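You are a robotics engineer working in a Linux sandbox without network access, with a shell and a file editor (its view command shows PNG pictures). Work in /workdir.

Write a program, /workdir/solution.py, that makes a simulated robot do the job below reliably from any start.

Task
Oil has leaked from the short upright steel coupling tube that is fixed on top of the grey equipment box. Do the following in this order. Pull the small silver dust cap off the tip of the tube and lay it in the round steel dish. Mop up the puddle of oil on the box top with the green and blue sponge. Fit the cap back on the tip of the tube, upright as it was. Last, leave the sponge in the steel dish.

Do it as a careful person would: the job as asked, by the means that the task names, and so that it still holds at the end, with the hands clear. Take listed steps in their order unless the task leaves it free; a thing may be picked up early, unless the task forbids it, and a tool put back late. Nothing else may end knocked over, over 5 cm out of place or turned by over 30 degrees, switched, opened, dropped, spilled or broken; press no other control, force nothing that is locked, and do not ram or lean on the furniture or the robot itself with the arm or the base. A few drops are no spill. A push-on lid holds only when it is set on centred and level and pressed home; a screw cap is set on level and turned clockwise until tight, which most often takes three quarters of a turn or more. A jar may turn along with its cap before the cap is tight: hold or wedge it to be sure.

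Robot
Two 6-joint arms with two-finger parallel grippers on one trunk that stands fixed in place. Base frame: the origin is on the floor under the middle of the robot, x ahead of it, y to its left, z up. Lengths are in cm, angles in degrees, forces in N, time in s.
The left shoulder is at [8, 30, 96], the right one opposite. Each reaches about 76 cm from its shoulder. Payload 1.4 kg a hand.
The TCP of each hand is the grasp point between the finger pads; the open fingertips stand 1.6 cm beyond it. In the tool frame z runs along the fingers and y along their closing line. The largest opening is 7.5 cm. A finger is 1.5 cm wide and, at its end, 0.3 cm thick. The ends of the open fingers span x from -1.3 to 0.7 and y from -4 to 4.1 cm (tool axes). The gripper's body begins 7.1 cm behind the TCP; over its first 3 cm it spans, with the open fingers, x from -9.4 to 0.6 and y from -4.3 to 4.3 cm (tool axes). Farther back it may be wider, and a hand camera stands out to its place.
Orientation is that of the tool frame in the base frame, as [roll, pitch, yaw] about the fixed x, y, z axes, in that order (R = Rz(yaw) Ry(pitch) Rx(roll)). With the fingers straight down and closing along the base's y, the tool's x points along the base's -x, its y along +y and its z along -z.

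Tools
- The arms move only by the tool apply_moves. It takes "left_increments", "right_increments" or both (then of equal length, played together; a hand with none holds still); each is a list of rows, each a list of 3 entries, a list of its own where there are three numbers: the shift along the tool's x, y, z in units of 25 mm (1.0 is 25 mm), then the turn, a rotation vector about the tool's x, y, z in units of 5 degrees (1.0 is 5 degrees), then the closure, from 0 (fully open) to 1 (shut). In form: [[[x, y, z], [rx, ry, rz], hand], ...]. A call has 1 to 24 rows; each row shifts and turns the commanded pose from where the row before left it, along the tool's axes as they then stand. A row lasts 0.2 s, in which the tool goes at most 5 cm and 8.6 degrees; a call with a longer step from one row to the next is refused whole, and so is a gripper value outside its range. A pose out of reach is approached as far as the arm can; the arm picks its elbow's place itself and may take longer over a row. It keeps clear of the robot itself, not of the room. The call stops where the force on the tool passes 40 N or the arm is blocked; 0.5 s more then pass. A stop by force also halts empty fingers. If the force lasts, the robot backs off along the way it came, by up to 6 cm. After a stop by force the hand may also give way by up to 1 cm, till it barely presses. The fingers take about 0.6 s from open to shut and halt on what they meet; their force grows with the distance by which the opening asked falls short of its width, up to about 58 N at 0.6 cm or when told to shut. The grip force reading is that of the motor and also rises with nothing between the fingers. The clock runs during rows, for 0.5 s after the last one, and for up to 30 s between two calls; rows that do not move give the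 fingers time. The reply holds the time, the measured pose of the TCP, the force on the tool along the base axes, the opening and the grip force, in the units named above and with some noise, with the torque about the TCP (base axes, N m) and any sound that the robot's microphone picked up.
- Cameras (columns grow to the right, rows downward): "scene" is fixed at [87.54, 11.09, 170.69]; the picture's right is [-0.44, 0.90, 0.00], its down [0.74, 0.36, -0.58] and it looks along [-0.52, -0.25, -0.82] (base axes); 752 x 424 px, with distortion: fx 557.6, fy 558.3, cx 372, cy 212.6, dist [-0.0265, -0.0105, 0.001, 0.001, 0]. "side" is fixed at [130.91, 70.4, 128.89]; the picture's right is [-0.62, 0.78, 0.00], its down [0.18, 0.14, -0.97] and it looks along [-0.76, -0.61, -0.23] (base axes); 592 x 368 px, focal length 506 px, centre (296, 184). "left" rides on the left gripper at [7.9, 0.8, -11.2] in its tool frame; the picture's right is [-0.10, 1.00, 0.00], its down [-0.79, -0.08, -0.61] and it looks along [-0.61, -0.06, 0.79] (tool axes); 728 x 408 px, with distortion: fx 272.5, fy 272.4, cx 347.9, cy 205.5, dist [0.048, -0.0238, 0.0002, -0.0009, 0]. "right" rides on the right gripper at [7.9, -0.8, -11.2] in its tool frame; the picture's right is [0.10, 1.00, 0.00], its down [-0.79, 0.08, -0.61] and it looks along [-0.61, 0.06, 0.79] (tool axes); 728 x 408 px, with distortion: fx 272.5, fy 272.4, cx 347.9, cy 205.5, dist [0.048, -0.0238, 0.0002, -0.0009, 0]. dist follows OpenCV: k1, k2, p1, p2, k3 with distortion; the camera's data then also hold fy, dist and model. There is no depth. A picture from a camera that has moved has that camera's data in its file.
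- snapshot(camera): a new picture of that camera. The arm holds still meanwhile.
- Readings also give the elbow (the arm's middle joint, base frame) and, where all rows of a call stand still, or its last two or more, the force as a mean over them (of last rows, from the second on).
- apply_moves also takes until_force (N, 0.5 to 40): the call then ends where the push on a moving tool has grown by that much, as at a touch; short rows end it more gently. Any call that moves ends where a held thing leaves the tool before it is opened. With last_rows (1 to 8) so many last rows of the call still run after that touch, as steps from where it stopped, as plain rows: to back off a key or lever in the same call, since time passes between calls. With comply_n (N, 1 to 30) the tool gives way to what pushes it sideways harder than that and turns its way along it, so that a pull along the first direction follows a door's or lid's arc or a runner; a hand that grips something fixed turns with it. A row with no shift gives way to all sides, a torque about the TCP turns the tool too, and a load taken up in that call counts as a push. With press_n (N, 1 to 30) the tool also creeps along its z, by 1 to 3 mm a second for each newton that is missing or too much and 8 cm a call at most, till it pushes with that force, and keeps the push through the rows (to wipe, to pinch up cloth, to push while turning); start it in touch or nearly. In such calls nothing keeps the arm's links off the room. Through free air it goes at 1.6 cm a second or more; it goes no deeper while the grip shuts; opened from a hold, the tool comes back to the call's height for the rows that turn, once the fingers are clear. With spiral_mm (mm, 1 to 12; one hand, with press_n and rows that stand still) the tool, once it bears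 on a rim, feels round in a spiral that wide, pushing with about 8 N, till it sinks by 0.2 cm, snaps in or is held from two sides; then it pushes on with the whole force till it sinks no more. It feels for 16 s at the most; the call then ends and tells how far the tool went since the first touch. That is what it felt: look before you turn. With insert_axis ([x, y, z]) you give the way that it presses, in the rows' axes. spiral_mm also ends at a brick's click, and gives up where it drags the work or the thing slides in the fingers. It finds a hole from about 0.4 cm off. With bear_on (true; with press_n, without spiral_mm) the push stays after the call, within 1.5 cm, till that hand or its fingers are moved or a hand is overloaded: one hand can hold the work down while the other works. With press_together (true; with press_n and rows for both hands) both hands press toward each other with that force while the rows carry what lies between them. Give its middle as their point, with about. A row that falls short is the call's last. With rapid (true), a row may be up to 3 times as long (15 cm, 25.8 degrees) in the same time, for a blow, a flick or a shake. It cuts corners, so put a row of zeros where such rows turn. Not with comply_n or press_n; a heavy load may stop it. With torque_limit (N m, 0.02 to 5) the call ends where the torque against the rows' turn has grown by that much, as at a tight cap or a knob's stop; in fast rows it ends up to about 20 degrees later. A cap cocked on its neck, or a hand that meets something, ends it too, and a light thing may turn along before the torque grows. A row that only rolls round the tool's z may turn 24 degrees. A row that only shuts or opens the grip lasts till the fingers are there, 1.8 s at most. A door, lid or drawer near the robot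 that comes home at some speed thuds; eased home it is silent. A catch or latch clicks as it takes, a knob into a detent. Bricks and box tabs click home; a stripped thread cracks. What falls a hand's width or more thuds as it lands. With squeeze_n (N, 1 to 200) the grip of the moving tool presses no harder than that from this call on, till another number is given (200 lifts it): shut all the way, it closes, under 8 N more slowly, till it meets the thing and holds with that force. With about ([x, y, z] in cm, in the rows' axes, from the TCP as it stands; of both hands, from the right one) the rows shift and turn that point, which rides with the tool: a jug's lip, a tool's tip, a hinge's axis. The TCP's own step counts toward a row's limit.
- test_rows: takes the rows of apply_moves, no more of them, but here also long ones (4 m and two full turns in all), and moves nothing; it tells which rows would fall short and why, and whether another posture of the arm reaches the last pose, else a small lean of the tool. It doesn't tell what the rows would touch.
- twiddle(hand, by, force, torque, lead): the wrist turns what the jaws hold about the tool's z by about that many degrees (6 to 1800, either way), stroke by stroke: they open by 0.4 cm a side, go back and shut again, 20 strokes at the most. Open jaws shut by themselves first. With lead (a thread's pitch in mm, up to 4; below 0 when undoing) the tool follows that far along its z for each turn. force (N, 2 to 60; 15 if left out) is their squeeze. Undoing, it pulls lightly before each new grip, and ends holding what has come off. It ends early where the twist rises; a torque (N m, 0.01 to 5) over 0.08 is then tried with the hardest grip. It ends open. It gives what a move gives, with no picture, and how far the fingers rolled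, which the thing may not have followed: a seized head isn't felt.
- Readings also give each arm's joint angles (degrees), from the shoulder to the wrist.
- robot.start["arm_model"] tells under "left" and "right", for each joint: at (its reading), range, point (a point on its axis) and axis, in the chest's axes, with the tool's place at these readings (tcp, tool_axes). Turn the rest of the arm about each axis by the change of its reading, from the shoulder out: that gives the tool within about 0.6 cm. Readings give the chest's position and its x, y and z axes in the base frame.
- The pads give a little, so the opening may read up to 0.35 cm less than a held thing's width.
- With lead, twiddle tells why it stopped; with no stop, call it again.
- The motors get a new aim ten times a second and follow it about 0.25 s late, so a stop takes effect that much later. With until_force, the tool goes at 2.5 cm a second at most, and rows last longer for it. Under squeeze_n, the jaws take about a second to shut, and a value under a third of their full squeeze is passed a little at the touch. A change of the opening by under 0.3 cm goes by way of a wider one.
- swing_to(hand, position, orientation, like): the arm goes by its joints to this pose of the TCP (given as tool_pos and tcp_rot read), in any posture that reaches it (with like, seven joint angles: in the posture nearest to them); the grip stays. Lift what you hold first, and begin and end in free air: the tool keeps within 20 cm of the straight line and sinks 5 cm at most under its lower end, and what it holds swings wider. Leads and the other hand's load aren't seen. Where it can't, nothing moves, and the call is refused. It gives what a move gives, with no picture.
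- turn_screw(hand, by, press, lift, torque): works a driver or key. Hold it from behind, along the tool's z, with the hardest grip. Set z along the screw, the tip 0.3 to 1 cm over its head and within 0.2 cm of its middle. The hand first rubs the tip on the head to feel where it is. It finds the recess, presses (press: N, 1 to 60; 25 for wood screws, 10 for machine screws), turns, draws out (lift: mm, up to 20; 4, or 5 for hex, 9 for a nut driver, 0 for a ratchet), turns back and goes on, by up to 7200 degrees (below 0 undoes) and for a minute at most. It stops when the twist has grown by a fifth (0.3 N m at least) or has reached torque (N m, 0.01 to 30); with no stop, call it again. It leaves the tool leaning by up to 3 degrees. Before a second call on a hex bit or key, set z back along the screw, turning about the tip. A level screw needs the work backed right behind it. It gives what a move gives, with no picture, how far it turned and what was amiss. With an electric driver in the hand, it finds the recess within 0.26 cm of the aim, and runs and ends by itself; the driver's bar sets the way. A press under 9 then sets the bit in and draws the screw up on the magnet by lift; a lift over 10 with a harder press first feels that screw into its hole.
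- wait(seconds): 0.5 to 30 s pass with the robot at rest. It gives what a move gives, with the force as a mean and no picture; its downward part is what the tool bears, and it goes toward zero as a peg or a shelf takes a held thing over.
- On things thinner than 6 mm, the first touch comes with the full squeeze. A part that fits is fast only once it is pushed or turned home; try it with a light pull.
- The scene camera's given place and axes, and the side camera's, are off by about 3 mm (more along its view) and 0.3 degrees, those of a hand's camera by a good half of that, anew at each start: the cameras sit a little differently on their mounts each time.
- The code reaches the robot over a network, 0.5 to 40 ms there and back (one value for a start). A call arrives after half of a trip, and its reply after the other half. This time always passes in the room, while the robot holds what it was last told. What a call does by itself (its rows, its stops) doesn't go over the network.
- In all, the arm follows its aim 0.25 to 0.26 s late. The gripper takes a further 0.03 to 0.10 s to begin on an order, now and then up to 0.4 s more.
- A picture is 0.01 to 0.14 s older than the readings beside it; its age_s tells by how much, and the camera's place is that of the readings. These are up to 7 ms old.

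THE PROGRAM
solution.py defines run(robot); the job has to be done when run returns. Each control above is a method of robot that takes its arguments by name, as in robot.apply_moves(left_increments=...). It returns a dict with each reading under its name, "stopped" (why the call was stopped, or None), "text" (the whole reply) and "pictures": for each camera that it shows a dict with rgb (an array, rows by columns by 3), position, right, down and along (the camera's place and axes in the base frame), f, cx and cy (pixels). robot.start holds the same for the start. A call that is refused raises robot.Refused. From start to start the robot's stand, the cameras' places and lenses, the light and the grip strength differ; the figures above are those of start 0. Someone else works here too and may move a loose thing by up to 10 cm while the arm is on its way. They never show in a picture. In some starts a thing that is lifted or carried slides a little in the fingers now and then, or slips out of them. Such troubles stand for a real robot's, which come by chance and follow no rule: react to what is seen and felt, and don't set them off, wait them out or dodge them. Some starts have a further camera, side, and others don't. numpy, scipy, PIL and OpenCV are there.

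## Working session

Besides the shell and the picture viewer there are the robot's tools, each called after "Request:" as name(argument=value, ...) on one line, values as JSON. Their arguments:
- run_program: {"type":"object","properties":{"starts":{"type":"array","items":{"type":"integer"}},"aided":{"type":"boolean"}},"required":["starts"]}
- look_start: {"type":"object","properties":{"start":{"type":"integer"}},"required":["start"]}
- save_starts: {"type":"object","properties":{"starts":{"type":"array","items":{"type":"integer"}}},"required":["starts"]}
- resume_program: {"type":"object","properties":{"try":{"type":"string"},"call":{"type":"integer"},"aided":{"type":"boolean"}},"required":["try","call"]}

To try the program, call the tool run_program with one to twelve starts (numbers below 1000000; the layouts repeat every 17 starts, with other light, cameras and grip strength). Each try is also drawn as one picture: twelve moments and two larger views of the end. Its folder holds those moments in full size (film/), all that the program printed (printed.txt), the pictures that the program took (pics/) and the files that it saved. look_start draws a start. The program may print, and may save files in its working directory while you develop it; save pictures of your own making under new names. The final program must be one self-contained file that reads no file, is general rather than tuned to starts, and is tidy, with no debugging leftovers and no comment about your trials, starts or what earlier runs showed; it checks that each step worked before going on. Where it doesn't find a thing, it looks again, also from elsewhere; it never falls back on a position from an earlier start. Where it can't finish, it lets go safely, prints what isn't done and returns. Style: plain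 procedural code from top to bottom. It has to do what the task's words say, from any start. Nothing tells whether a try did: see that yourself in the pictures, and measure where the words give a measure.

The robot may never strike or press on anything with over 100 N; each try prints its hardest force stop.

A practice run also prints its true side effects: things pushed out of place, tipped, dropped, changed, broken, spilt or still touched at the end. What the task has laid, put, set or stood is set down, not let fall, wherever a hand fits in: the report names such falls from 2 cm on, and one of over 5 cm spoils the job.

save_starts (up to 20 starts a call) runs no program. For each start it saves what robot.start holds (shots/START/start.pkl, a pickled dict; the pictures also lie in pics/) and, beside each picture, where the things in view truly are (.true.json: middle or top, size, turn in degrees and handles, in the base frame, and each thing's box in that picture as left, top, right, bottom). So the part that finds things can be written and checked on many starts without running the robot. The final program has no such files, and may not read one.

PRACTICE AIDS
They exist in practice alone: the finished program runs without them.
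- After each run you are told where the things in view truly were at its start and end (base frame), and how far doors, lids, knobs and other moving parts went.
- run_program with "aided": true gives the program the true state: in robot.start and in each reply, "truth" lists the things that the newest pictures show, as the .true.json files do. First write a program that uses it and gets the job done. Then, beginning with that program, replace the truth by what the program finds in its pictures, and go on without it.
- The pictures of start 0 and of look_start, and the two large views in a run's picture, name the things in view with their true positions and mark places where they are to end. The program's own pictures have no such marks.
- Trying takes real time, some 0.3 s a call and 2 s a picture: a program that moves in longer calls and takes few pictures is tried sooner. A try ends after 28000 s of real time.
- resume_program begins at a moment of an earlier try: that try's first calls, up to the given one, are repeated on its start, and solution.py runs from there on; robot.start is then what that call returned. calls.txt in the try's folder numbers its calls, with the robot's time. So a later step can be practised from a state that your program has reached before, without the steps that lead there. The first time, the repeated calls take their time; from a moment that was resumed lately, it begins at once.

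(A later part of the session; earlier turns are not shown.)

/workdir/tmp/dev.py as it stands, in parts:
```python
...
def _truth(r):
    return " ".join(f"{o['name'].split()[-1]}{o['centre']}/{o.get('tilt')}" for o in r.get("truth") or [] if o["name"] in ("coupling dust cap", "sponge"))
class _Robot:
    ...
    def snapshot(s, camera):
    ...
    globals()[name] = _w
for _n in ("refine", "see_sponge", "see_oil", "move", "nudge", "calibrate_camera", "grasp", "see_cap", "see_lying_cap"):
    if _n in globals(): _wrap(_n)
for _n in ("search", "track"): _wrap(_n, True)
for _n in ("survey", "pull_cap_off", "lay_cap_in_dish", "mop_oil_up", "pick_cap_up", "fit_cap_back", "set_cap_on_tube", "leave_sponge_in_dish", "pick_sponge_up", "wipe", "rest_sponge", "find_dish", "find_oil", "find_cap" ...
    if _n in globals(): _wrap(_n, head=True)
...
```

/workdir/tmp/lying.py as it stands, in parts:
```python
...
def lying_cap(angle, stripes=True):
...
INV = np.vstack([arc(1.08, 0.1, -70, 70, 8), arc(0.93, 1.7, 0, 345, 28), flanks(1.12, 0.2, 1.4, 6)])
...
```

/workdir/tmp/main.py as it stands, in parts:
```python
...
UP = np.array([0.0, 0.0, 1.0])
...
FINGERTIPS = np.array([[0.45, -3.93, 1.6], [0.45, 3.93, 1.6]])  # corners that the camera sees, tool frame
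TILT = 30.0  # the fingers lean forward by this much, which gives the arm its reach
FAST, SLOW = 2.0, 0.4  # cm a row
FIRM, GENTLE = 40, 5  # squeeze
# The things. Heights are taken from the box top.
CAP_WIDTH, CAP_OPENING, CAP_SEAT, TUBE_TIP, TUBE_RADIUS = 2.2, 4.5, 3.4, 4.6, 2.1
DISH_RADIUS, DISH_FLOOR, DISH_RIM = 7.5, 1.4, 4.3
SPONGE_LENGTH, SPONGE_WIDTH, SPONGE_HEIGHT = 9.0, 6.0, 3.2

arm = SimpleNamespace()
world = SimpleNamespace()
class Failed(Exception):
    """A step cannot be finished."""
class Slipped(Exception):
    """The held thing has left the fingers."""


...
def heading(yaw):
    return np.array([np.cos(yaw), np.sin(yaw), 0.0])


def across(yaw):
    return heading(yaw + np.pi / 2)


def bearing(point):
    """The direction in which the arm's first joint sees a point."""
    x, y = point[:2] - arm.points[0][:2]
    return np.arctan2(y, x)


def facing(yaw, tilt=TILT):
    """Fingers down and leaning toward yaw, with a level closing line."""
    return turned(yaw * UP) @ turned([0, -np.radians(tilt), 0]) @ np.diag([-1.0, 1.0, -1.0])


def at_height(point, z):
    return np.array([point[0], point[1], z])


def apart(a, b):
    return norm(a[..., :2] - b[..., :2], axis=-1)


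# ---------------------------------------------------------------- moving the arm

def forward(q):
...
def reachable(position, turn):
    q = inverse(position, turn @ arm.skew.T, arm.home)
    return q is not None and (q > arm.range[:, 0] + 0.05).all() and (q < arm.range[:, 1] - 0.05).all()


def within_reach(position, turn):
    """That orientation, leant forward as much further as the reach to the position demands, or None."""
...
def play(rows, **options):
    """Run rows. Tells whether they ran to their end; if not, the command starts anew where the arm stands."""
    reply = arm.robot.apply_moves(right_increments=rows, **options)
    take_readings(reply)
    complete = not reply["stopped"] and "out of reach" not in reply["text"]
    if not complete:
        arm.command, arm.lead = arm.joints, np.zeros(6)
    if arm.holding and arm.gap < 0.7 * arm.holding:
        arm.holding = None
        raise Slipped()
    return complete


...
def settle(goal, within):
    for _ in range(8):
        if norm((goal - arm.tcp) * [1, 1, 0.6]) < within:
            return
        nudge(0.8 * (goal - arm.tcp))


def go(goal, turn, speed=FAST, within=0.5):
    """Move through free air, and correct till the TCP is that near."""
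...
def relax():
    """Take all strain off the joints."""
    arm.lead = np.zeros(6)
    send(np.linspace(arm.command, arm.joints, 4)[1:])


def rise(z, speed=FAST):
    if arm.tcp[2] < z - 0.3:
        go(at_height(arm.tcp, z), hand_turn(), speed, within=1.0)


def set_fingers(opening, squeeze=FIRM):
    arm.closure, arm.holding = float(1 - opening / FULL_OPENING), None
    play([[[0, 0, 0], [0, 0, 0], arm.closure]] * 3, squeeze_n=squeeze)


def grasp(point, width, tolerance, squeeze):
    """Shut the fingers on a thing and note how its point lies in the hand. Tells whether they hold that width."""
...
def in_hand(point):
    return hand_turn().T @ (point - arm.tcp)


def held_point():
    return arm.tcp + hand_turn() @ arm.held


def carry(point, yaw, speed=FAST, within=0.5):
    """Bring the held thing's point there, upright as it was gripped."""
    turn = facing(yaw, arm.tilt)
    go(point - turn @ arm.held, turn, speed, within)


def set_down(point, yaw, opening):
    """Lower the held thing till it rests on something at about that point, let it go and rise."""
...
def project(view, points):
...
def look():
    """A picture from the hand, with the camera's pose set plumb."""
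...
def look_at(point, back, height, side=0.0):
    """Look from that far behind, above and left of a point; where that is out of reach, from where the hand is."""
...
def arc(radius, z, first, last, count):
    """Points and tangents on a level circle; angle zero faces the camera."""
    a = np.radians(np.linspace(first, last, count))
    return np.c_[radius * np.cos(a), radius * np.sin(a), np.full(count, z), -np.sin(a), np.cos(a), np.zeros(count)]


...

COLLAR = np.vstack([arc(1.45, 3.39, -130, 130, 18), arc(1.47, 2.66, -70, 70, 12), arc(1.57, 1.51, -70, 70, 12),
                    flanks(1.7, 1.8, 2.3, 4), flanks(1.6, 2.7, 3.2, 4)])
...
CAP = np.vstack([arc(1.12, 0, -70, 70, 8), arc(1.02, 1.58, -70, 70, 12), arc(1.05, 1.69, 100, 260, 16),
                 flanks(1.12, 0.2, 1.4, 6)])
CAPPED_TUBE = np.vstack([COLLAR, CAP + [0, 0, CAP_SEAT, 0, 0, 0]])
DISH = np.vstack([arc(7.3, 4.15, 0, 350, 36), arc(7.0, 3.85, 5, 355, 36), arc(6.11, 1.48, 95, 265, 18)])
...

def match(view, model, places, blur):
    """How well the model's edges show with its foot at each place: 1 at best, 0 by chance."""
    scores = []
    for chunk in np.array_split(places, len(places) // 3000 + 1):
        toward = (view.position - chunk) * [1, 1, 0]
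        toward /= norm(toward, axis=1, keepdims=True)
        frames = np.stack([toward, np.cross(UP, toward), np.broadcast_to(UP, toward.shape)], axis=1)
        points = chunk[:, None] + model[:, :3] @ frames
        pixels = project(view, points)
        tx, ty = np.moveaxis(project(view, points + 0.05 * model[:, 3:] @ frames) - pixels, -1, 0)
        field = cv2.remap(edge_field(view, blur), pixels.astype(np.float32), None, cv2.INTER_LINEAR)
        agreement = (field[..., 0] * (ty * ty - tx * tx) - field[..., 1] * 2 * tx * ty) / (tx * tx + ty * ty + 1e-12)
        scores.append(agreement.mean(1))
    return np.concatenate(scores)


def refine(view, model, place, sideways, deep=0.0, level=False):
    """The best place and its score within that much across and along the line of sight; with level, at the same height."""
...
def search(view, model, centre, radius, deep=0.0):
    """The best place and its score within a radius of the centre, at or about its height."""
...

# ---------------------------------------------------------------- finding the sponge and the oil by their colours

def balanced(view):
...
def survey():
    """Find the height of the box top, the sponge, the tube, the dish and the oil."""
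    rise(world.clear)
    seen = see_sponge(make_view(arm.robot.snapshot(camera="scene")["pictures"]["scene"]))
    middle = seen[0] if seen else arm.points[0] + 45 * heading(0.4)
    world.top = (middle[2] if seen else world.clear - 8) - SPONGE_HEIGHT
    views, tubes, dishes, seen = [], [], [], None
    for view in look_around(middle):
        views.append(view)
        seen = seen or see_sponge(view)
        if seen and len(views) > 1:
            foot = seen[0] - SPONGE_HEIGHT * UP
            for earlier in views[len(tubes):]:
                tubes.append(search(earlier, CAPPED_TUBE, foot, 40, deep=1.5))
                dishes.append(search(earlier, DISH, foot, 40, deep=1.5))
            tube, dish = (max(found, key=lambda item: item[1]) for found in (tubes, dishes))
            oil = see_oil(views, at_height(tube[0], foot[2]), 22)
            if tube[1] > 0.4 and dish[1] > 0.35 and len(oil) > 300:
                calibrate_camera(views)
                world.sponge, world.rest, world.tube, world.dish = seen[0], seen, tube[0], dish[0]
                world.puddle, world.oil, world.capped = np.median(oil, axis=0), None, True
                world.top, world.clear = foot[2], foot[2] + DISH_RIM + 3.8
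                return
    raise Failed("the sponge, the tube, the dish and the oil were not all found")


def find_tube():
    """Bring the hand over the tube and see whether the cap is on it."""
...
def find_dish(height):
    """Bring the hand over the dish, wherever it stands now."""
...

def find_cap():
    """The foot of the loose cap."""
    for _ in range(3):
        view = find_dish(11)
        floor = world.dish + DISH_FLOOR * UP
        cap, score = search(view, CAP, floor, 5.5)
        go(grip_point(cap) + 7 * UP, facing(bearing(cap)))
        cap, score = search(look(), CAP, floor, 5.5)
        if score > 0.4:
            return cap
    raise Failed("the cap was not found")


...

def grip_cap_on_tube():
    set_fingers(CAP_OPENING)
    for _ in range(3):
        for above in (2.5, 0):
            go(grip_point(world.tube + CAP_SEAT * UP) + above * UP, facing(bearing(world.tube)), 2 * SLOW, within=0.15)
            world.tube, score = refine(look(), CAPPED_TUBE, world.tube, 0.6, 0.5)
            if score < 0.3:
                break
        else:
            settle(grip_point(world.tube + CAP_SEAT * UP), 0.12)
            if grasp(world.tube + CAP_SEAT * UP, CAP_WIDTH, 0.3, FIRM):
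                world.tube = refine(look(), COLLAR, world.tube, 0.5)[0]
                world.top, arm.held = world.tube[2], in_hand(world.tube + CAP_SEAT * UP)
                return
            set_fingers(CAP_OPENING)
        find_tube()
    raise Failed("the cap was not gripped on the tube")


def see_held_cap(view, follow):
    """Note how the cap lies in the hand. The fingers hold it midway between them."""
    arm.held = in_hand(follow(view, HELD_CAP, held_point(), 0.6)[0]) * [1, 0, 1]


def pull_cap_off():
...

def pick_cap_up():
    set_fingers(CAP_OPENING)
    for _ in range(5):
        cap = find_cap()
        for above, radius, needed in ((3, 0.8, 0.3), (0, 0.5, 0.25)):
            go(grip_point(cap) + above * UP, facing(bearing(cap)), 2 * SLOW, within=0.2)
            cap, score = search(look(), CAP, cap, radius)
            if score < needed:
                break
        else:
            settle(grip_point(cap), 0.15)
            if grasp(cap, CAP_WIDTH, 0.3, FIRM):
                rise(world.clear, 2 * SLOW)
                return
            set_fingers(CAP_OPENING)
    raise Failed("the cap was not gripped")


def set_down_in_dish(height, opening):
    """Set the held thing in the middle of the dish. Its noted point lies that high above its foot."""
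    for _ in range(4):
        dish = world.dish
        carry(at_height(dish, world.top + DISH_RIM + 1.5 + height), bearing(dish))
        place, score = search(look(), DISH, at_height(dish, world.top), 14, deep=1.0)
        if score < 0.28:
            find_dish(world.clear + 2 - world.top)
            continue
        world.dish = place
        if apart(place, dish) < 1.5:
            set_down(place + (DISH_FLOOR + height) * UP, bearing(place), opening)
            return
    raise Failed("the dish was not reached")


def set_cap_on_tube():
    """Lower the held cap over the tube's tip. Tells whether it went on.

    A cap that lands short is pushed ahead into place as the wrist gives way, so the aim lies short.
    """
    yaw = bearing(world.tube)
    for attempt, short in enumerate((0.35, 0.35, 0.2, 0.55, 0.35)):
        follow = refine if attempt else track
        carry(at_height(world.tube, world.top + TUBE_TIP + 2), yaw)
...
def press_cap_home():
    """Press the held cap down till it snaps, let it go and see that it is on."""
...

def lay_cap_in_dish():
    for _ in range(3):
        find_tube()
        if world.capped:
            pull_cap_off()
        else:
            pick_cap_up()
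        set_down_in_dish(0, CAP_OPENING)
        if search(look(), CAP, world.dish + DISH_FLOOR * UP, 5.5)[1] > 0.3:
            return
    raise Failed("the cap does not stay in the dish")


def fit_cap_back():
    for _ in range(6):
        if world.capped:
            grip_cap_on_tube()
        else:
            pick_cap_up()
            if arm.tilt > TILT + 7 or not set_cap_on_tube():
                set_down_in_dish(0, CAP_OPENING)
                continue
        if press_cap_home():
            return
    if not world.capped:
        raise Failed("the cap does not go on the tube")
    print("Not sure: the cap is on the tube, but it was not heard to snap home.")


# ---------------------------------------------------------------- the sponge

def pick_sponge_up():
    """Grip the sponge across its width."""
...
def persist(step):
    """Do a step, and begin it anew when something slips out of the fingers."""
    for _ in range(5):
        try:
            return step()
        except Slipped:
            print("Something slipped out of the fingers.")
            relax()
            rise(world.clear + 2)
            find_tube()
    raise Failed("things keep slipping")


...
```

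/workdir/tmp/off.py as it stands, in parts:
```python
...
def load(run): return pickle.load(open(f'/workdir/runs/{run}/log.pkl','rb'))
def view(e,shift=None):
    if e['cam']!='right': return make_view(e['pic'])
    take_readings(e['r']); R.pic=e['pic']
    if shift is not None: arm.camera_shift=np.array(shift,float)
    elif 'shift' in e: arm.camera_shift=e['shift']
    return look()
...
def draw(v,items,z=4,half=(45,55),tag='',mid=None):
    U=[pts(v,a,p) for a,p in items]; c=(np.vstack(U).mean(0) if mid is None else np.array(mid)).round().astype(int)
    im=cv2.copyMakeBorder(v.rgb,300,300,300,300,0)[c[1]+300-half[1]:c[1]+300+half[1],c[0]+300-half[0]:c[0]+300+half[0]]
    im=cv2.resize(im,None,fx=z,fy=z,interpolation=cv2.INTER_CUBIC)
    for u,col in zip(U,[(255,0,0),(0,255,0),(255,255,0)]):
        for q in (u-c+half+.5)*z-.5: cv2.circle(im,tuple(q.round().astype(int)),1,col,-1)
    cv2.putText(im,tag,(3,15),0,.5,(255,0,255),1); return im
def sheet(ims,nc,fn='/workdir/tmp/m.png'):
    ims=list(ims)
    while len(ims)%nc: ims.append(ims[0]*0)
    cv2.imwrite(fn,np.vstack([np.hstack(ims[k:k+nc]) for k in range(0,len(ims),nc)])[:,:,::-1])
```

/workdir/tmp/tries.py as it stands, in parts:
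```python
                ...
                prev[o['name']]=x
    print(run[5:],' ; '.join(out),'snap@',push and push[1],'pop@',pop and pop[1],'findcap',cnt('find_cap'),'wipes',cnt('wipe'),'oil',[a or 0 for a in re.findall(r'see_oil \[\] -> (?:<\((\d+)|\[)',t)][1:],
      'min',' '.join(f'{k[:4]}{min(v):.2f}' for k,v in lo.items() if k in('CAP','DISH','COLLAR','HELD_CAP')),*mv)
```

```bash
cd /workdir/tmp && cat > multi.py <<'E'
from lying import *
import glob
NA=8
LY=[lying_cap(np.pi*k/NA+1e-3) for k in range(NA)]
def maps(views,centre,radius,step,blur,pool,models):
    steps=np.arange(-radius,radius,step)
    places=centre+np.stack(np.meshgrid(steps,steps,[0.]),-1)[:,:,0]
    places[...,2]=world.top+DISH_FLOOR*(apart(places,world.dish)<DISH_RADIUS)
    tot=0
    for v in views:
        S=np.stack([match(v,M,places.reshape(-1,3),blur).reshape(places.shape[:2]) for M in models+LY],-1)
        az=np.arctan2(*np.moveaxis((v.position-places)[...,1::-1],-1,0))
        k=(np.arange(NA)-np.round(az/np.pi*NA).astype(int)[...,None])%NA
        S[...,-NA:]=np.take_along_axis(S[...,-NA:],k,-1)
        tot=tot+cv2.dilate(S.astype(np.float32),np.ones((pool,pool)))/len(views)
    return places,tot
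def groups(run):
    L=load(run); G=[]; cur=[]
    for e in L:
        t=e['tag'].split('<')[0]
        if t not in('_wide','_close'): 
            if cur: G.append(cur); cur=[]
            continue
        cur.append(e)
    if cur: G.append(cur)
    return G
def cap_of(g):
    o=[o for e in g for o in e['truth'] if 'dust cap' in o['name']]; return np.array(o[0]['centre']),o[0]['tilt'],np.array(o[-1]['centre'])
if __name__=='__main__':
  for run in sorted(glob.glob('../runs/016*')):
    for g in groups(run[8:]):
        vars(world).update(g[0]['world']); V=[view(e) for e in g]; c,tilt,c2=cap_of(g); wide=g[0]['tag'].startswith('_wide')
        t0=time.time()
        centre=(np.array(g[0]['r']['right_tool_pos'])+4*heading(bearing(c))) if wide else c
        P,S=maps(V,centre,12,.2,1.5,3,[CAP,INV]) if wide else maps(V,centre,1.2,.08,1.,7,[CAP,INV])
        near=apart(P,c)<1.0; far=(apart(P,c)>2.5)&(apart(P,world.tube)>2.5)&(abs(apart(P,world.dish)-7)>1.6)&(apart(P,centre)<12)
        a=S[near].max(0); s=f"{run[8:]} {'W' if wide else ' c'} {c} t{tilt} up {a[0]:.2f} inv {a[1]:.2f} ly {a[2:].max():.2f}@{a[2:].argmax()*180/NA:.0f}"
        if wide: f=S[far].max(0); s+=f" | false up {f[0]:.2f} inv {f[1]:.2f} ly {f[2:].max():.2f} at {P[far][S[far].max(1).argmax()]} {time.time()-t0:.0f}s"
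        print(s)
E
python multi.py
```

```text
016_start1 W [ 55.8 -16.7  87.4] t180 up 0.44 inv 0.39 ly 0.24@112 | false up 0.14 inv 0.15 ly 0.15 at [ 45.13 -13.06  86.53] 2s
016_start1  c [ 56.4 -11.5  87.4] t180 up 0.46 inv 0.47 ly 0.24@68
016_start5 W [50.8 -7.8 87.4] t0 up 0.40 inv 0.45 ly 0.23@135 | false up 0.15 inv 0.14 ly 0.14 at [47.92 -4.34 86.07] 2s
016_start5  c [50.8 -7.8 87.4] t0 up 0.42 inv 0.41 ly 0.26@158
016_start5 W [ 52.2 -13.3  87.4] t0 up 0.44 inv 0.51 ly 0.27@45 | false up 0.19 inv 0.22 ly 0.17 at [ 58.93 -20.14  86.07] 2s
016_start5  c [ 52.2 -13.3  87.4] t0 up 0.42 inv 0.46 ly 0.23@90
016_start5 W [46.  11.  88.8] t0 up 0.36 inv 0.34 ly 0.25@135 | false up 0.20 inv 0.21 ly 0.22 at [48.03 21.09 86.07] 2s
016_start5  c [46.  11.  88.8] t0 up 0.43 inv 0.43 ly 0.25@158
016_start5 W [53.3 -3.7 87.4] t180 up 0.51 inv 0.47 ly 0.29@112 | false up 0.17 inv 0.16 ly 0.16 at [47.36 -6.5  86.07] 2s
016_start5  c [53.3 -3.7 87.4] t180 up 0.49 inv 0.46 ly 0.24@68
016_start5 W [51.  -7.5 87.4] t180 up 0.48 inv 0.48 ly 0.27@135 | false up 0.17 inv 0.17 ly 0.16 at [47.22 -6.67 86.07] 2s
016_start5  c [51.  -7.5 87.4] t180 up 0.49 inv 0.48 ly 0.25@158
016_start5 W [42.2  7.9 88.8] t180 up 0.57 inv 0.62 ly 0.30@135 | false up 0.19 inv 0.18 ly 0.21 at [47.61 18.29 86.07] 2s
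016_start5  c [42.2  7.9 88.8] t180 up 0.50 inv 0.51 ly 0.25@90
016_start5 W [ 53.1 -11.7  87.4] t180 up 0.47 inv 0.46 ly 0.28@135 | false up 0.21 inv 0.22 ly 0.13 at [ 59.12 -22.61  86.07] 2s
016_start5  c [ 53.1 -11.7  87.4] t180 up 0.49 inv 0.44 ly 0.24@112
016_start5 W [53.4 -7.8 87.7] t90 up 0.32 inv 0.34 ly 0.38@0 | false up 0.14 inv 0.17 ly 0.15 at [51.01 -8.72 86.07] 2s
016_start5  c [53.4 -7.8 87.7] t90 up 0.24 inv 0.23 ly 0.41@0
016_start6 W [58.7 -9.7 87.4] t180 up 0.48 inv 0.46 ly 0.28@135 | false up 0.17 inv 0.15 ly 0.16 at [ 52.27 -11.66  86.55] 2s
016_start6  c [58.7 -9.7 87.4] t180 up 0.47 inv 0.45 ly 0.24@158
016_start8 W [57.7 -9.8 87.4] t180 up 0.44 inv 0.41 ly 0.25@68 | false up 0.20 inv 0.20 ly 0.17 at [ 57.79 -21.07  86.31] 2s
016_start8  c [57.7 -9.8 87.4] t180 up 0.47 inv 0.42 ly 0.24@90
```

```bash
cd /workdir/tmp && cat > v6.py <<'E'
from multi import *
disc=np.vstack([arc(r,1.7,0,330,12)[:,:3] for r in (.25,.5,.7)])
def plain(v,foot):
    p,sc=refine(v,CAP,foot,.5,level=True)
    g=cv2.GaussianBlur(cv2.cvtColor(v.rgb,cv2.COLOR_RGB2GRAY).astype(np.float32),(0,0),.7)
    I=cv2.remap(g,project(v,p+disc)[None].astype(np.float32),None,cv2.INTER_LINEAR)[0]
    lo,mid,hi=np.percentile(I,[15,50,85]); return f"{(hi-lo)/(mid+10):.2f}/{mid:.0f}",p
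ims=[]
for run in sorted(glob.glob('../runs/016*')):
    for g in groups(run[8:]):
        vars(world).update(g[0]['world']); V=[view(e) for e in g]; c,tilt,c2=cap_of(g); wide=g[0]['tag'].startswith('_wide')
        if tilt==90: continue
        P,S=maps(V,c,1.2,.08,1.,7,[CAP]); p=P.reshape(-1,3)[S[...,0].argmax()]
        r=[plain(v,p) for v in V]
        print(run[8:],'W' if wide else 'c',tilt,*[a for a,_ in r])
        if not wide: ims+=[draw(v,[(arc(.7,1.7,0,330,12),q)],z=3,half=(28,28),tag=str(tilt)) for v,(_,q) in zip(V,r)]
L=load('015_start2')
for ids in ((16,17,18,19,20),(30,31,32,33,34)):
    print('015',*[plain(view(L[i]),tr(L[i],'dust cap')-[0,0,.85])[0] for i in ids])
out=[]
for run in sorted(glob.glob('../runs/014*')+glob.glob('../runs/013*')):
    for e in load(run[8:]):
        if e['tag'].startswith('find_cap') and tr(e,'dust cap')[2]>88.5:
            v=view(e); p=search(v,CAP,e['world']['dish']+DISH_FLOOR*UP,5.5); 
            if p[1]>.4: out.append(plain(v,p[0])[0])
print('upright in dish',*out)
sheet(ims,9)
E
python v6.py
```

```text
016_start1 W 180 0.13/92 0.18/93 0.21/89
016_start1 c 180 0.19/94 0.76/62 0.14/107
016_start5 W 0 0.20/110 0.00/244 0.30/72
016_start5 c 0 0.21/103 0.34/101 0.07/108
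016_start5 W 0 0.02/103 0.34/144 0.37/32
016_start5 c 0 0.03/107 0.05/99 0.12/122
016_start5 W 0 0.65/174 0.05/104 0.45/113
016_start5 c 0 0.19/95 0.13/91 0.38/196
016_start5 W 180 0.19/118 0.16/121 0.21/100
016_start5 c 180 0.43/95 0.39/96 0.36/110
016_start5 W 180 0.29/107 0.31/160 0.24/93
016_start5 c 180 0.40/100 0.57/79 0.36/108
016_start5 W 180 0.28/89 0.16/77 0.29/59
016_start5 c 180 0.41/67 0.28/65 0.35/76
016_start5 W 180 0.34/112 0.30/146 0.37/93
016_start5 c 180 0.41/96 0.47/102 0.40/105
016_start6 W 180 0.14/102 0.15/104 0.17/100
016_start6 c 180 0.50/86 0.23/83 0.30/117
016_start8 W 180 0.13/108 0.17/110 0.13/99
016_start8 c 180 0.35/103 0.23/101 0.33/101
015 0.34/85 0.52/93 0.65/70 0.18/97 0.26/108
015 0.10/111 0.06/96 0.07/213 0.04/179 0.00/235
upright in dish 0.02/98 0.09/98 0.02/98 0.04/84 0.06/90 0.12/100 0.04/92 0.20/119 0.21/99 0.10/103 0.16/93 0.15/93 0.08/95 0.10/92 0.18/133 0.03/101 0.03/102 0.08/98 0.08/88 0.08/88 0.16/125 0.08/114 0.08/109 0.09/127 0.03/92 0.10/90 0.04/100 0.08/89 0.05/115
```

View /workdir/tmp/m.png

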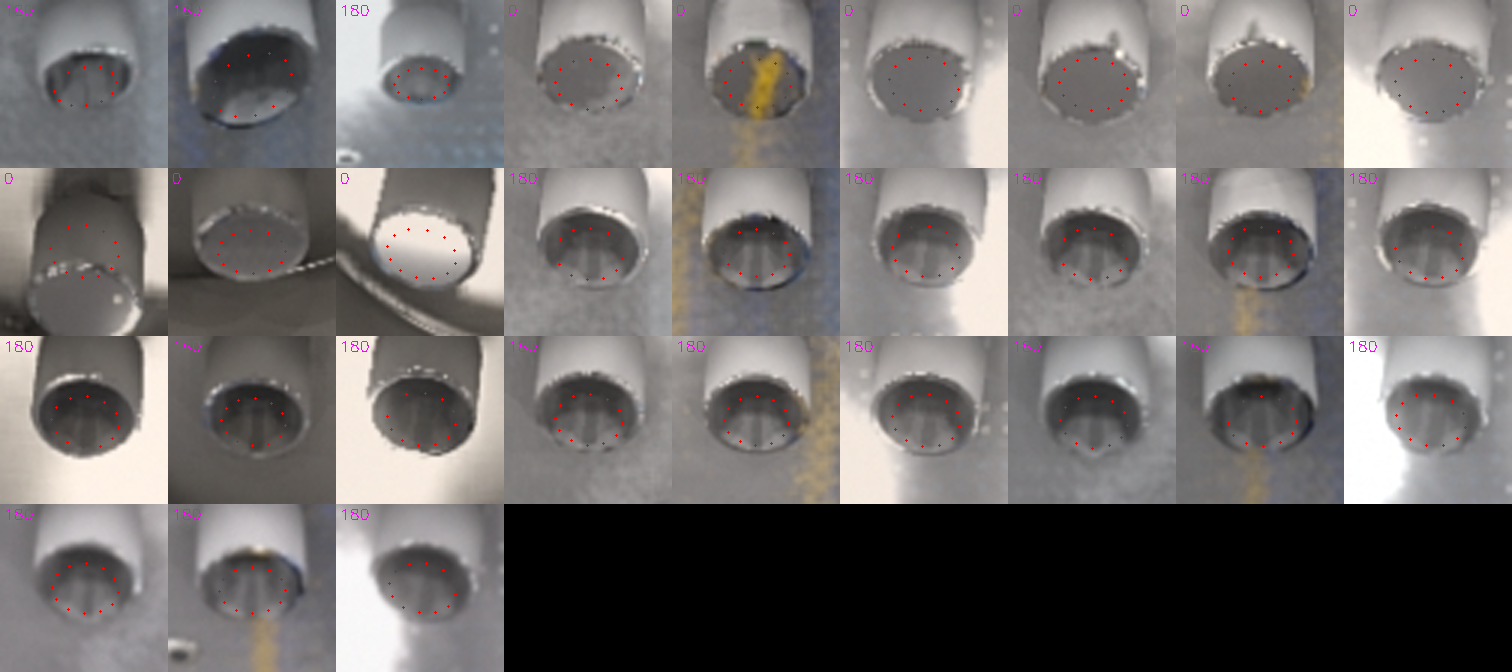

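```bash
cd /workdir/tmp && cat > v7.py <<'E'
from multi import *
NEAR=arc(.7,1.7,-90,90,12); FAR=np.vstack([arc(r,1.7,125,235,6) for r in (.35,.55)])
def ratio(v,foot):
    p,sc=refine(v,CAP,foot,.4,level=True)
    g=cv2.GaussianBlur(cv2.cvtColor(v.rgb,cv2.COLOR_RGB2GRAY).astype(np.float32),(0,0),.7)
    a,b=[np.median(cv2.remap(g,pts(v,M,p)[None].astype(np.float32),None,cv2.INTER_LINEAR)) for M in (NEAR,FAR)]
    return f"{b/a:.2f}"
for run in sorted(glob.glob('../runs/016*')):
    for g in groups(run[8:]):
        vars(world).update(g[0]['world']); V=[view(e) for e in g]; c,tilt,c2=cap_of(g); wide=g[0]['tag'].startswith('_wide')
        if tilt==90: continue
        P,S=maps(V,c,1.2,.08,1.,7,[CAP]); S=cv2.GaussianBlur(S[...,0],(0,0),2); p=P.reshape(-1,3)[S.argmax()]
        print(run[8:],'W' if wide else 'c',tilt,*[ratio(v,p) for v in V],end=' | ' if wide else '\n')
L=load('015_start2')
for ids in ((16,17,18,19,20),(30,31,32,33,34)):
    print('015',*[ratio(view(L[i]),tr(L[i],'dust cap')-[0,0,.85]) for i in ids])
out=[]
for run in sorted(glob.glob('../runs/014*')+glob.glob('../runs/013*')):
    for e in load(run[8:]):
        if e['tag'].startswith('find_cap') and tr(e,'dust cap')[2]>88.5:
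            v=view(e); p=search(v,CAP,e['world']['dish']+DISH_FLOOR*UP,5.5); 
            if p[1]>.4: out.append(ratio(v,p[0]))
print('upright in dish',*out)
E
python v7.py
```

```text
016_start1 W 180 1.13 1.23 1.08 | 016_start1 c 180 1.29 2.10 1.13
016_start5 W 0 1.03 1.00 0.83 | 016_start5 c 0 1.03 1.19 1.01
016_start5 W 0 0.99 1.10 0.67 | 016_start5 c 0 0.97 0.95 1.06
016_start5 W 0 1.34 0.98 0.87 | 016_start5 c 0 1.20 1.13 0.70
016_start5 W 180 1.21 0.91 1.24 | 016_start5 c 180 1.58 1.67 1.46
016_start5 W 180 1.41 1.25 1.19 | 016_start5 c 180 1.73 1.86 1.49
016_start5 W 180 1.28 0.96 1.12 | 016_start5 c 180 1.52 1.62 1.31
016_start5 W 180 1.59 1.37 1.44 | 016_start5 c 180 1.69 1.84 1.58
016_start6 W 180 1.16 1.01 1.11 | 016_start6 c 180 1.89 1.34 1.33
016_start8 W 180 1.16 1.09 1.15 | 016_start8 c 180 1.62 1.34 1.53
015 1.36 1.79 1.13 1.08 1.05
015 0.92 0.93 0.97 0.98 1.00
upright in dish 0.99 1.06 0.97 0.97 0.99 1.02 0.94 0.99 1.19 1.11 1.08 1.14 1.00 1.09 1.17 0.98 0.97 0.93 0.91 1.03 1.03 1.01 0.98 1.03 0.98 1.02 0.98 1.03 0.95
```

```bash
cd /workdir && cp tmp/main.py tmp/main_v3.py && python - <<'E'
s=open('tmp/main.py').read()
def sub(a,b,n=1):
    global s
    assert s.count(a)>=1,a
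    if n==1: assert s.count(a)==1,a
    s=s.replace(a,b)
def between(a,b,new):
    global s
    i=s.index(a); j=s.index(b,i); s=s[:i]+new+s[j:]

sub('''CAP_WIDTH, CAP_OPENING, CAP_SEAT, TUBE_TIP, TUBE_RADIUS = 2.2, 4.5, 3.4, 4.6, 2.1
DISH_RADIUS, DISH_FLOOR, DISH_RIM = 7.5, 1.4, 4.3
''','''CAP_WIDTH, CAP_HEIGHT, CAP_OPENING = 2.2, 1.7, 4.5
CAP_SEAT, TUBE_TIP, TUBE_RADIUS = 3.4, 4.6, 2.1
DISH_RADIUS, DISH_FLOOR_RADIUS, DISH_FLOOR, DISH_RIM = 7.5, 6.1, 1.4, 4.3
''')
sub('''TILT = 30.0 ''','''UNDERSIDE = np.array([[0.7, side * y, z] for side in (-1, 1) for y, z in ((2.5, 1.6), (2.6, 0), (3, -2), (3.5, -4))]
                     + [[1.5, 0, -1], [2.7, 0, -3], [4, 0, -5], [10, -3, -10], [10, 1.5, -10]])  # fingers, sight, camera
TILT = 30.0 ''')
sub('''# ---------------------------------------------------------------- moving the arm
''','''def ground(points):
    """The height of the box top, or of what stands on it, under these points."""
    yaw, to_dish = world.rest[1], apart(points, world.dish)
    offsets = (points - world.sponge) @ np.array([heading(yaw), across(yaw)]).T
    on_sponge = (abs(offsets) < [SPONGE_LENGTH / 2, SPONGE_WIDTH / 2]).all(-1)
    return world.top + np.select(
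        [apart(points, world.tube) < TUBE_RADIUS, to_dish < DISH_FLOOR_RADIUS, to_dish < DISH_RADIUS, on_sponge],
        [TUBE_TIP, DISH_FLOOR, DISH_RIM, SPONGE_HEIGHT])


# ---------------------------------------------------------------- moving the arm
''')
sub('''COLLAR = np.vstack(''','''def lying_cap(angle):
    """Points and tangents on a cap that lies on its side, with the stripes that it mirrors along its axis."""
    axis = heading(angle) * np.sign(np.cos(angle))
    side = np.cross(axis, [1, 0, 1]) / norm(np.cross(axis, [1, 0, 1]))
    front = np.cross(side, axis)
    rims = [np.r_[end * axis + 1.08 * (np.cos(a) * side + np.sin(a) * front), np.cos(a) * front - np.sin(a) * side]
            for end, last in ((0.85, 360), (-0.85, 170)) for a in np.radians(np.arange(15, last, 20))]
    stripes = [np.r_[along * axis + 1.1 * (np.cos(a) * side + np.sin(a) * front), axis]
               for a in np.radians([0, 10, 50, 70, 90, 110, 130, 170, 180]) for along in (-0.5, 0, 0.5)]
    return np.array(rims + stripes) + [0, 0, CAP_WIDTH / 2, 0, 0, 0]


COLLAR = np.vstack(''')
sub('''CAPPED_TUBE = np.vstack''','''LYING_CAPS = [lying_cap(angle) for angle in np.arange(8) * np.pi / 8]
CAPPED_TUBE = np.vstack''')
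sub('''def match(view, model, places, blur):
    """How well the model's edges show with its foot at each place: 1 at best, 0 by chance."""
    scores = []
    for chunk in np.array_split(places, len(places) // 3000 + 1):
        toward = (view.position - chunk) * [1, 1, 0]
        toward /= norm(toward, axis=1, keepdims=True)
        frames = np.stack([toward, np.cross(UP, toward), np.broadcast_to(UP, toward.shape)], axis=1)
        points''','''def frames_toward(view, places):
    """At each place, upright axes of which the first points toward the camera."""
    toward = (view.position - places) * [1, 1, 0]
    toward /= norm(toward, axis=-1, keepdims=True)
    return np.stack([toward, np.cross(UP, toward), np.broadcast_to(UP, toward.shape)], axis=-2)


def match(view, model, places, blur):
    """How well the model's edges show with its foot at each place: 1 at best, 0 by chance."""
    scores = []
    for chunk in np.array_split(places, len(places) // 3000 + 1):
        frames = frames_toward(view, chunk)
        points''')
sub('''# ---------------------------------------------------------------- finding the sponge and the oil by their colours
''','''def see_loose_cap(views, centre, radius):
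    """The foot of the likeliest cap in several views, its axis' direction if it lies on its side, and the score."""
    step, count, total = max(radius / 60, 0.08), len(LYING_CAPS), 0
    steps = np.arange(-radius, radius, step)
    places = (centre + np.stack(np.meshgrid(steps, steps, [0.0]), -1)).reshape(-1, 3)
    places[:, 2] = ground(places)
    for view in views:
        scores = np.array([match(view, model, places, 0.7 + 4 * step) for model in LYING_CAPS + [CAP]]).T
        x, y, _ = (view.position - places).T
        seen_as = (np.arange(count) - np.round(np.arctan2(y, x) / np.pi * count).astype(int)[:, None]) % count
        scores[:, :count] = np.take_along_axis(scores, seen_as, 1)
        slack = np.ones((round(0.6 / step) | 1,) * 2)  # the views disagree by a few millimetres
        total = total + cv2.dilate(scores.reshape(len(steps), len(steps), -1), slack) / len(views)
    total = cv2.blur(total, (3, 3)).reshape(len(places), -1)
    place, pose = np.unravel_index(total.argmax(), total.shape)
    return places[place], np.pi * pose / count if pose < count else None, total.max()


def shows_mouth(views, foot):
    """Whether a standing cap is upside down: its hollow is darker by the near rim than on the far wall."""
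    patches, ratios = (arc(0.7, CAP_HEIGHT, -90, 90, 12), arc(0.45, CAP_HEIGHT, 125, 235, 12)), []
    for view in views:
        place = refine(view, CAP, foot, 0.4, level=True)[0]
        grey = cv2.GaussianBlur(view.rgb.mean(2), (0, 0), 0.7)
        pixels = project(view, place + np.array(patches)[..., :3] @ frames_toward(view, place))
        near, far = np.median(cv2.remap(grey, pixels.astype(np.float32), None, cv2.INTER_LINEAR), axis=1)
        ratios.append((far + 1) / (near + 1))
    return np.median(ratios) > 1.22


# ---------------------------------------------------------------- finding the sponge and the oil by their colours
''')
between('def find_cap():','def grip_cap_on_tube','''def find_cap_in_dish():
    """The foot of the cap that was stood in the dish, or None."""
    for _ in range(2):
        view = find_dish(11)
        floor = world.dish + DISH_FLOOR * UP
        cap, score = search(view, CAP, floor, 5.5)
        go(grip_point(cap, bearing(cap)) + 7 * UP, facing(bearing(cap)))
        cap, score = search(look(), CAP, floor, 5.5)
        if score > 0.4:
            return cap
    return None


def find_loose_cap():
    """The cap's foot anywhere on the box top, its axis' direction if it lies on its side, and whether it is upright."""
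    ahead = 9 * heading(bearing(world.sponge))
    for centre in (world.cap, world.cap, world.dish, world.sponge + ahead, world.tube, world.puddle - ahead) * 2:
        centre = at_height(centre, world.top)
        cap, _, score = see_loose_cap([look_at(centre, 4, 12, side) for side in (-12, 0, 12)], centre, 12)
        if score < 0.27:
            continue
        views = []
        for yaw in bearing(cap) + np.radians([-45, 45, 0]):
            goal = at_height(grip_point(cap, yaw), max(cap[2] + 9, world.clear))
            if within_reach(goal, facing(yaw)) is not None:
                go(goal, facing(yaw))
            views.append(look())
        cap, axis, score = see_loose_cap(views, cap, 1.5)
        if score > 0.29:
            world.cap = cap
            return cap, axis, axis is None and not shows_mouth(views, cap)
    raise Failed("the cap was not found")


# ---------------------------------------------------------------- the cap

def grip_point(foot, yaw):
    """Where the TCP stands to hold a cap: the fingertips end a little above its foot."""
    return foot - 0.6 * heading(yaw) + 2.05 * UP


''')
between('def grip_cap_on_tube','def see_held_cap','''def grip_cap_on_tube():
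    set_fingers(CAP_OPENING)
    yaw = bearing(world.tube)
    for _ in range(3):
        for above in (2.5, 0):
            go(grip_point(world.tube, yaw) + (CAP_SEAT + above) * UP, facing(yaw), 2 * SLOW, within=0.15)
            world.tube, score = refine(look(), CAPPED_TUBE, world.tube, 0.6, 0.5)
            if score < 0.3:
                break
        else:
            settle(grip_point(world.tube, yaw) + CAP_SEAT * UP, 0.12)
            if grasp(world.tube + CAP_SEAT * UP, CAP_WIDTH, 0.3, FIRM):
                world.tube = refine(look(), COLLAR, world.tube, 0.5)[0]
                world.top, arm.held = world.tube[2], in_hand(world.tube + CAP_SEAT * UP)
                return
            set_fingers(CAP_OPENING)
        find_tube()
    raise Failed("the cap was not gripped on the tube")


''')
between('def pick_cap_up():','def set_down_in_dish','''def grip_loose_cap(cap, yaw, axis=None, wary=False):
    """Come down on a cap, grip it and lift it. A wary hand gives up as soon as it does not see it. Tells if it is held."""
    model = CAP if axis is None else lying_cap(axis - yaw)
    for above, radius, needed in ((3, 0.8, 0.3), (0, 0.5, 0.25)):
        go(grip_point(cap, yaw) + above * UP, facing(yaw), 2 * SLOW, within=0.2)
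        place, score = search(look(), model, cap, radius)
        if score > needed:
            cap = place
        elif wary:
            return False
    settle(grip_point(cap, yaw), 0.15)
    if not grasp(cap, CAP_WIDTH, 0.3 if axis is None else 0.7, FIRM):
        set_fingers(CAP_OPENING)
    rise(max(world.clear, cap[2] + 5), 2 * SLOW)
    return bool(arm.holding)


def best_approach(cap, axis):
    """The direction from which the hand gets at a cap most freely; along or square to the axis of a lying one."""
    if axis is None:
        offsets = np.radians([0, -20, 20, -40, 40, -60, 60])
    else:
        along = (axis - bearing(cap) + 0.75 * np.pi) % np.pi - 0.75 * np.pi
        offsets = [along, along + np.pi / 2, along - np.pi / 2, along + np.pi]
    hindrances = []
    for yaw in bearing(cap) + np.array(offsets):
        goal = grip_point(cap, yaw)
        points = goal + UNDERSIDE @ facing(yaw).T
        hindrances.append(np.sum(points[:, 2] < ground(points)) + 0.5 * (not reachable(goal, facing(yaw)))
                          + 100 * (within_reach(goal + 7 * UP, facing(yaw)) is None))
    return bearing(cap) + offsets[np.argmin(hindrances)]


def turn_cap_over():
    """Tip the held cap so far that it falls onto its next face when it is set down, short of the puddle."""
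    world.cap = at_height(world.puddle, world.top) - 7 * heading(bearing(world.puddle))
    yaw = bearing(world.cap) - np.pi / 2
    arm.held = in_hand(held_point() + UP)
    carry(world.cap + 7 * UP, bearing(world.cap))
    carry(world.cap + 6 * UP, yaw)
    arm.tilt = -42
    carry(world.cap + 5 * UP, yaw)
    set_down(world.cap + 1.35 * UP, yaw, CAP_OPENING)
    go(at_height(world.cap, world.clear + 2), facing(bearing(world.cap)))


def fetch_cap():
    """Find the cap wherever it has got to, turn it upright and stand it in the dish."""
    set_fingers(CAP_OPENING)
    for _ in range(10):
        cap, axis, upright = find_loose_cap()
        yaw = best_approach(cap, axis)
        go(at_height(grip_point(cap, yaw), arm.tcp[2]), facing(yaw))
        if grip_loose_cap(cap, yaw, axis):
            if upright:
                stand_cap_in_dish()
                return
            turn_cap_over()
    raise Failed("the cap was not stood up")


def pick_cap_from_dish():
    set_fingers(CAP_OPENING)
    for attempt in range(6):
        cap = find_cap_in_dish() if world.upright else None
        if cap is None:
            fetch_cap()
        elif grip_loose_cap(cap, bearing(cap), wary=attempt < 3):
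            return
        elif attempt > 1:
            world.upright = False
    raise Failed("the cap was not gripped")


''')
sub('''def set_cap_on_tube():''','''def stand_cap_in_dish():
    set_down_in_dish(0, CAP_OPENING)
    world.cap, world.upright = world.dish + DISH_FLOOR * UP, True


def set_cap_on_tube():''')
between('def lay_cap_in_dish():','# ---------------------------------------------------------------- the sponge','''def lay_cap_in_dish():
    for _ in range(3):
        find_tube()
        if world.capped:
            pull_cap_off()
            stand_cap_in_dish()
        else:
            fetch_cap()
        if search(look(), CAP, world.cap, 1.5)[1] > 0.25 or find_cap_in_dish() is not None:
            return
    raise Failed("the cap does not stay in the dish")


def fit_cap_back():
    for _ in range(6):
        if world.capped:
            grip_cap_on_tube()
        else:
            pick_cap_from_dish()
            if not set_cap_on_tube():
                stand_cap_in_dish()
                world.upright = False
                continue
        if press_cap_home():
            return
        world.cap, world.upright = world.tube, False
    if not world.capped:
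        raise Failed("the cap does not go on the tube")
    print("Not sure: the cap is on the tube, but it was not heard to snap home.")


''')
sub('''    if arm.holding and arm.gap < 0.7 * arm.holding:
        arm.holding = None
        raise Slipped()''','''    if arm.holding and arm.gap < 0.7 * arm.holding:
        width, arm.holding = arm.holding, None
        raise Slipped(width)''')
sub('''    """The held thing has left the fingers."""''','''    """The held thing, of the given width, has left the fingers."""''')
sub('''        except Slipped:
            print("Something slipped out of the fingers.")
            relax()
            rise(world.clear + 2)
''','''        except Slipped as slip:
            print("Something slipped out of the fingers.")
            if slip.args[0] > CAP_OPENING - 1:
                world.sponge = arm.tcp
            else:
                world.cap, world.upright = arm.tcp, False
            relax()
            rise(world.clear + 2)
            set_fingers(CAP_OPENING)
''')
sub('''                rise(world.clear)
                set_down_in_dish(0, CAP_OPENING)''','''                rise(world.clear)
                stand_cap_in_dish()''')
open('tmp/main.py','w').write(s)
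d=open('tmp/dev.py').read()
d=d.replace('"see_cap", "see_lying_cap"','"see_loose_cap", "shows_mouth", "best_approach"').replace('"pick_cap_up"','"pick_cap_from_dish", "fetch_cap", "turn_cap_over", "grip_loose_cap", "find_loose_cap"').replace('"find_cap",','"find_cap_in_dish",')
open('tmp/dev.py','w').write(d)
t=open('tmp/tries.py').read().replace("cnt('find_cap')","cnt('find_cap_in_dish'),'loose',cnt('find_loose_cap'),'turns',cnt('turn_cap_over')")
open('tmp/tries.py','w').write(t)
E
cd tmp && cat > v8.py <<'E'
from multi import groups,cap_of,glob
from off import *
for run in sorted(glob.glob('../runs/016*')):
    for g in groups(run[8:]):
        vars(world).update(g[0]['world']); V=[view(e) for e in g]; c,tilt,c2=cap_of(g); wide=g[0]['tag'].startswith('_wide')
        centre=(np.array(g[0]['r']['right_tool_pos'])+4*heading(bearing(c))) if wide else c+[.4,.3,0]
        t0=time.time(); p,ax,sc=see_loose_cap(V,centre,12 if wide else 1.5)
        s=f"{tilt} {p-c} {ax} {sc:.2f} {time.time()-t0:.0f}s"
        if wide: print(run[8:],s,'| empty',*[f"{see_loose_cap(V,q,4)[2]:.2f}" for q in (world.tube,world.sponge,world.puddle)],end=' || ')
        else: print(s,shows_mouth(V,p) if ax is None else '',round(np.degrees(best_approach(p,ax)-bearing(p))))
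E
python v8.py
```

```text
016_start1 180 [ 0.53  0.24 -0.87] None 0.39 2s | empty 0.19 0.15 0.08 || 180 [ 0.18  0.   -0.87] None 0.46 0s True 0
016_start5 0 [ 0.52 -0.54 -1.33] None 0.37 2s | empty 0.21 0.16 0.08 || 0 [ 0.5  -0.4  -1.33] None 0.43 0s False 0
016_start5 0 [ 0.53 -0.44 -1.33] None 0.42 2s | empty 0.22 0.15 0.15 || 0 [ 0.42 -0.32 -1.33] None 0.43 0s False 0
016_start5 0 [ 0.83 -0.31 -1.33] None 0.35 2s | empty 0.00 0.04 0.00 || 0 [ 0.82 -0.24 -1.33] None 0.43 0s False 0
016_start5 180 [ 0.66 -0.2  -1.33] None 0.47 2s | empty 0.23 0.14 0.07 || 180 [ 0.82 -0.08 -1.33] None 0.50 0s True 0
016_start5 180 [ 0.62 -0.37 -1.33] None 0.45 2s | empty 0.19 0.17 0.07 || 180 [ 0.42 -0.24 -1.33] None 0.49 0s True 0
016_start5 180 [ 0.81 -0.21 -1.33] None 0.53 2s | empty 0.02 0.12 0.01 || 180 [ 0.58 -0.32 -1.33] None 0.52 0s True 0
016_start5 180 [ 0.62 -0.31 -1.33] None 0.45 2s | empty 0.21 0.12 0.11 || 180 [ 0.5  -0.24 -1.33] None 0.49 0s True 0
016_start5 90 [ 0.61 -0.32 -1.63] 0.0 0.35 2s | empty 0.19 0.16 0.08 || 90 [ 0.66 -0.08 -1.63] 0.0 0.41 0s  -25
016_start6 180 [ 0.37  0.04 -0.85] None 0.47 2s | empty 0.22 0.14 0.08 || 180 [ 0.42 -0.24 -0.85] None 0.47 0s True 0
016_start8 180 [ 0.69 -0.07 -1.09] None 0.42 2s | empty 0.20 0.12 0.08 || 180 [ 0.58 -0.08 -1.09] None 0.47 0s True 0
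```

```bash
cd /workdir && cat > tmp/slips.py <<'E'

_plain = _Robot.apply_moves
_PLAN = {}
_CAP_AT = ["pull_cap_off", "set_down_in_dish", "set_down_in_dish", "grip_loose_cap", "set_cap_on_tube", "set_cap_on_tube"]
_SPONGE_AT = ["wipe", "rest_sponge", "set_down_in_dish", "set_down_in_dish", "leave_sponge_in_dish"]
def _induce(s, **k):
    if not _PLAN:
        g = np.random.default_rng(int(s.start["pictures"]["scene"]["rgb"].sum()) + _SEED)
        _PLAN.update(cap=(g.choice(_CAP_AT), g.uniform(.3, 1), g.choice([0, 1, 1, -1])) if _DO[0] else None, sponge=(g.choice(_SPONGE_AT), g.uniform(.3, 1), 0) if _DO[1] else None)
        print("plan", {a: b and (str(b[0]), round(b[1], 2), int(b[2])) for a, b in _PLAN.items()})
    rows = k.get("right_increments")
    if rows and arm.holding:
        kind = "cap" if arm.holding < 3 else "sponge"
        f, names = sys._getframe(1), []
        while f: names.append(f.f_code.co_name); f = f.f_back
        if _PLAN[kind] and _PLAN[kind][0] in names and norm(np.sum([r[0] for r in rows], 0)) * 2.5 > 2:
            _, share, flick = _PLAN[kind]; _PLAN[kind] = None
            n = min(max(int(len(rows) * share) - 1, 1), 16)
            rows = rows[:n] + ([[[0, 0, 0], [0.3, -1.6 * flick, 0], 1]] * 3 if flick > 0 else []) + [[r[0], r[1], 0] for r in (rows[n:] + [[[0] * 3] * 2] * 2)[:2]]
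            _plain(s, right_increments=rows); _plain(s, right_increments=[[[0, 0, 0], [0, 0, 0], 0]] * 3)
            r = dict(_plain(s, right_increments=[[[0, 0, 0], [0, 0, 0], 1 if kind == "cap" else 0.3]] * 3)); r["stopped"] = "induced"; r["right_finger_gap"] = 0.0
            t = s.snapshot("scene"); print("dropped", kind, "at", r["right_tool_pos"], "->", _truth(t))
            return r
    return _plain(s, **k)
_Robot.apply_moves = _induce
E
(cat tmp/main.py tmp/dev.py; echo "_SEED, _DO = 0, (1, 1)"; cat tmp/slips.py) > solution.py; python -c "import solution"
```

```text
(no output)
```

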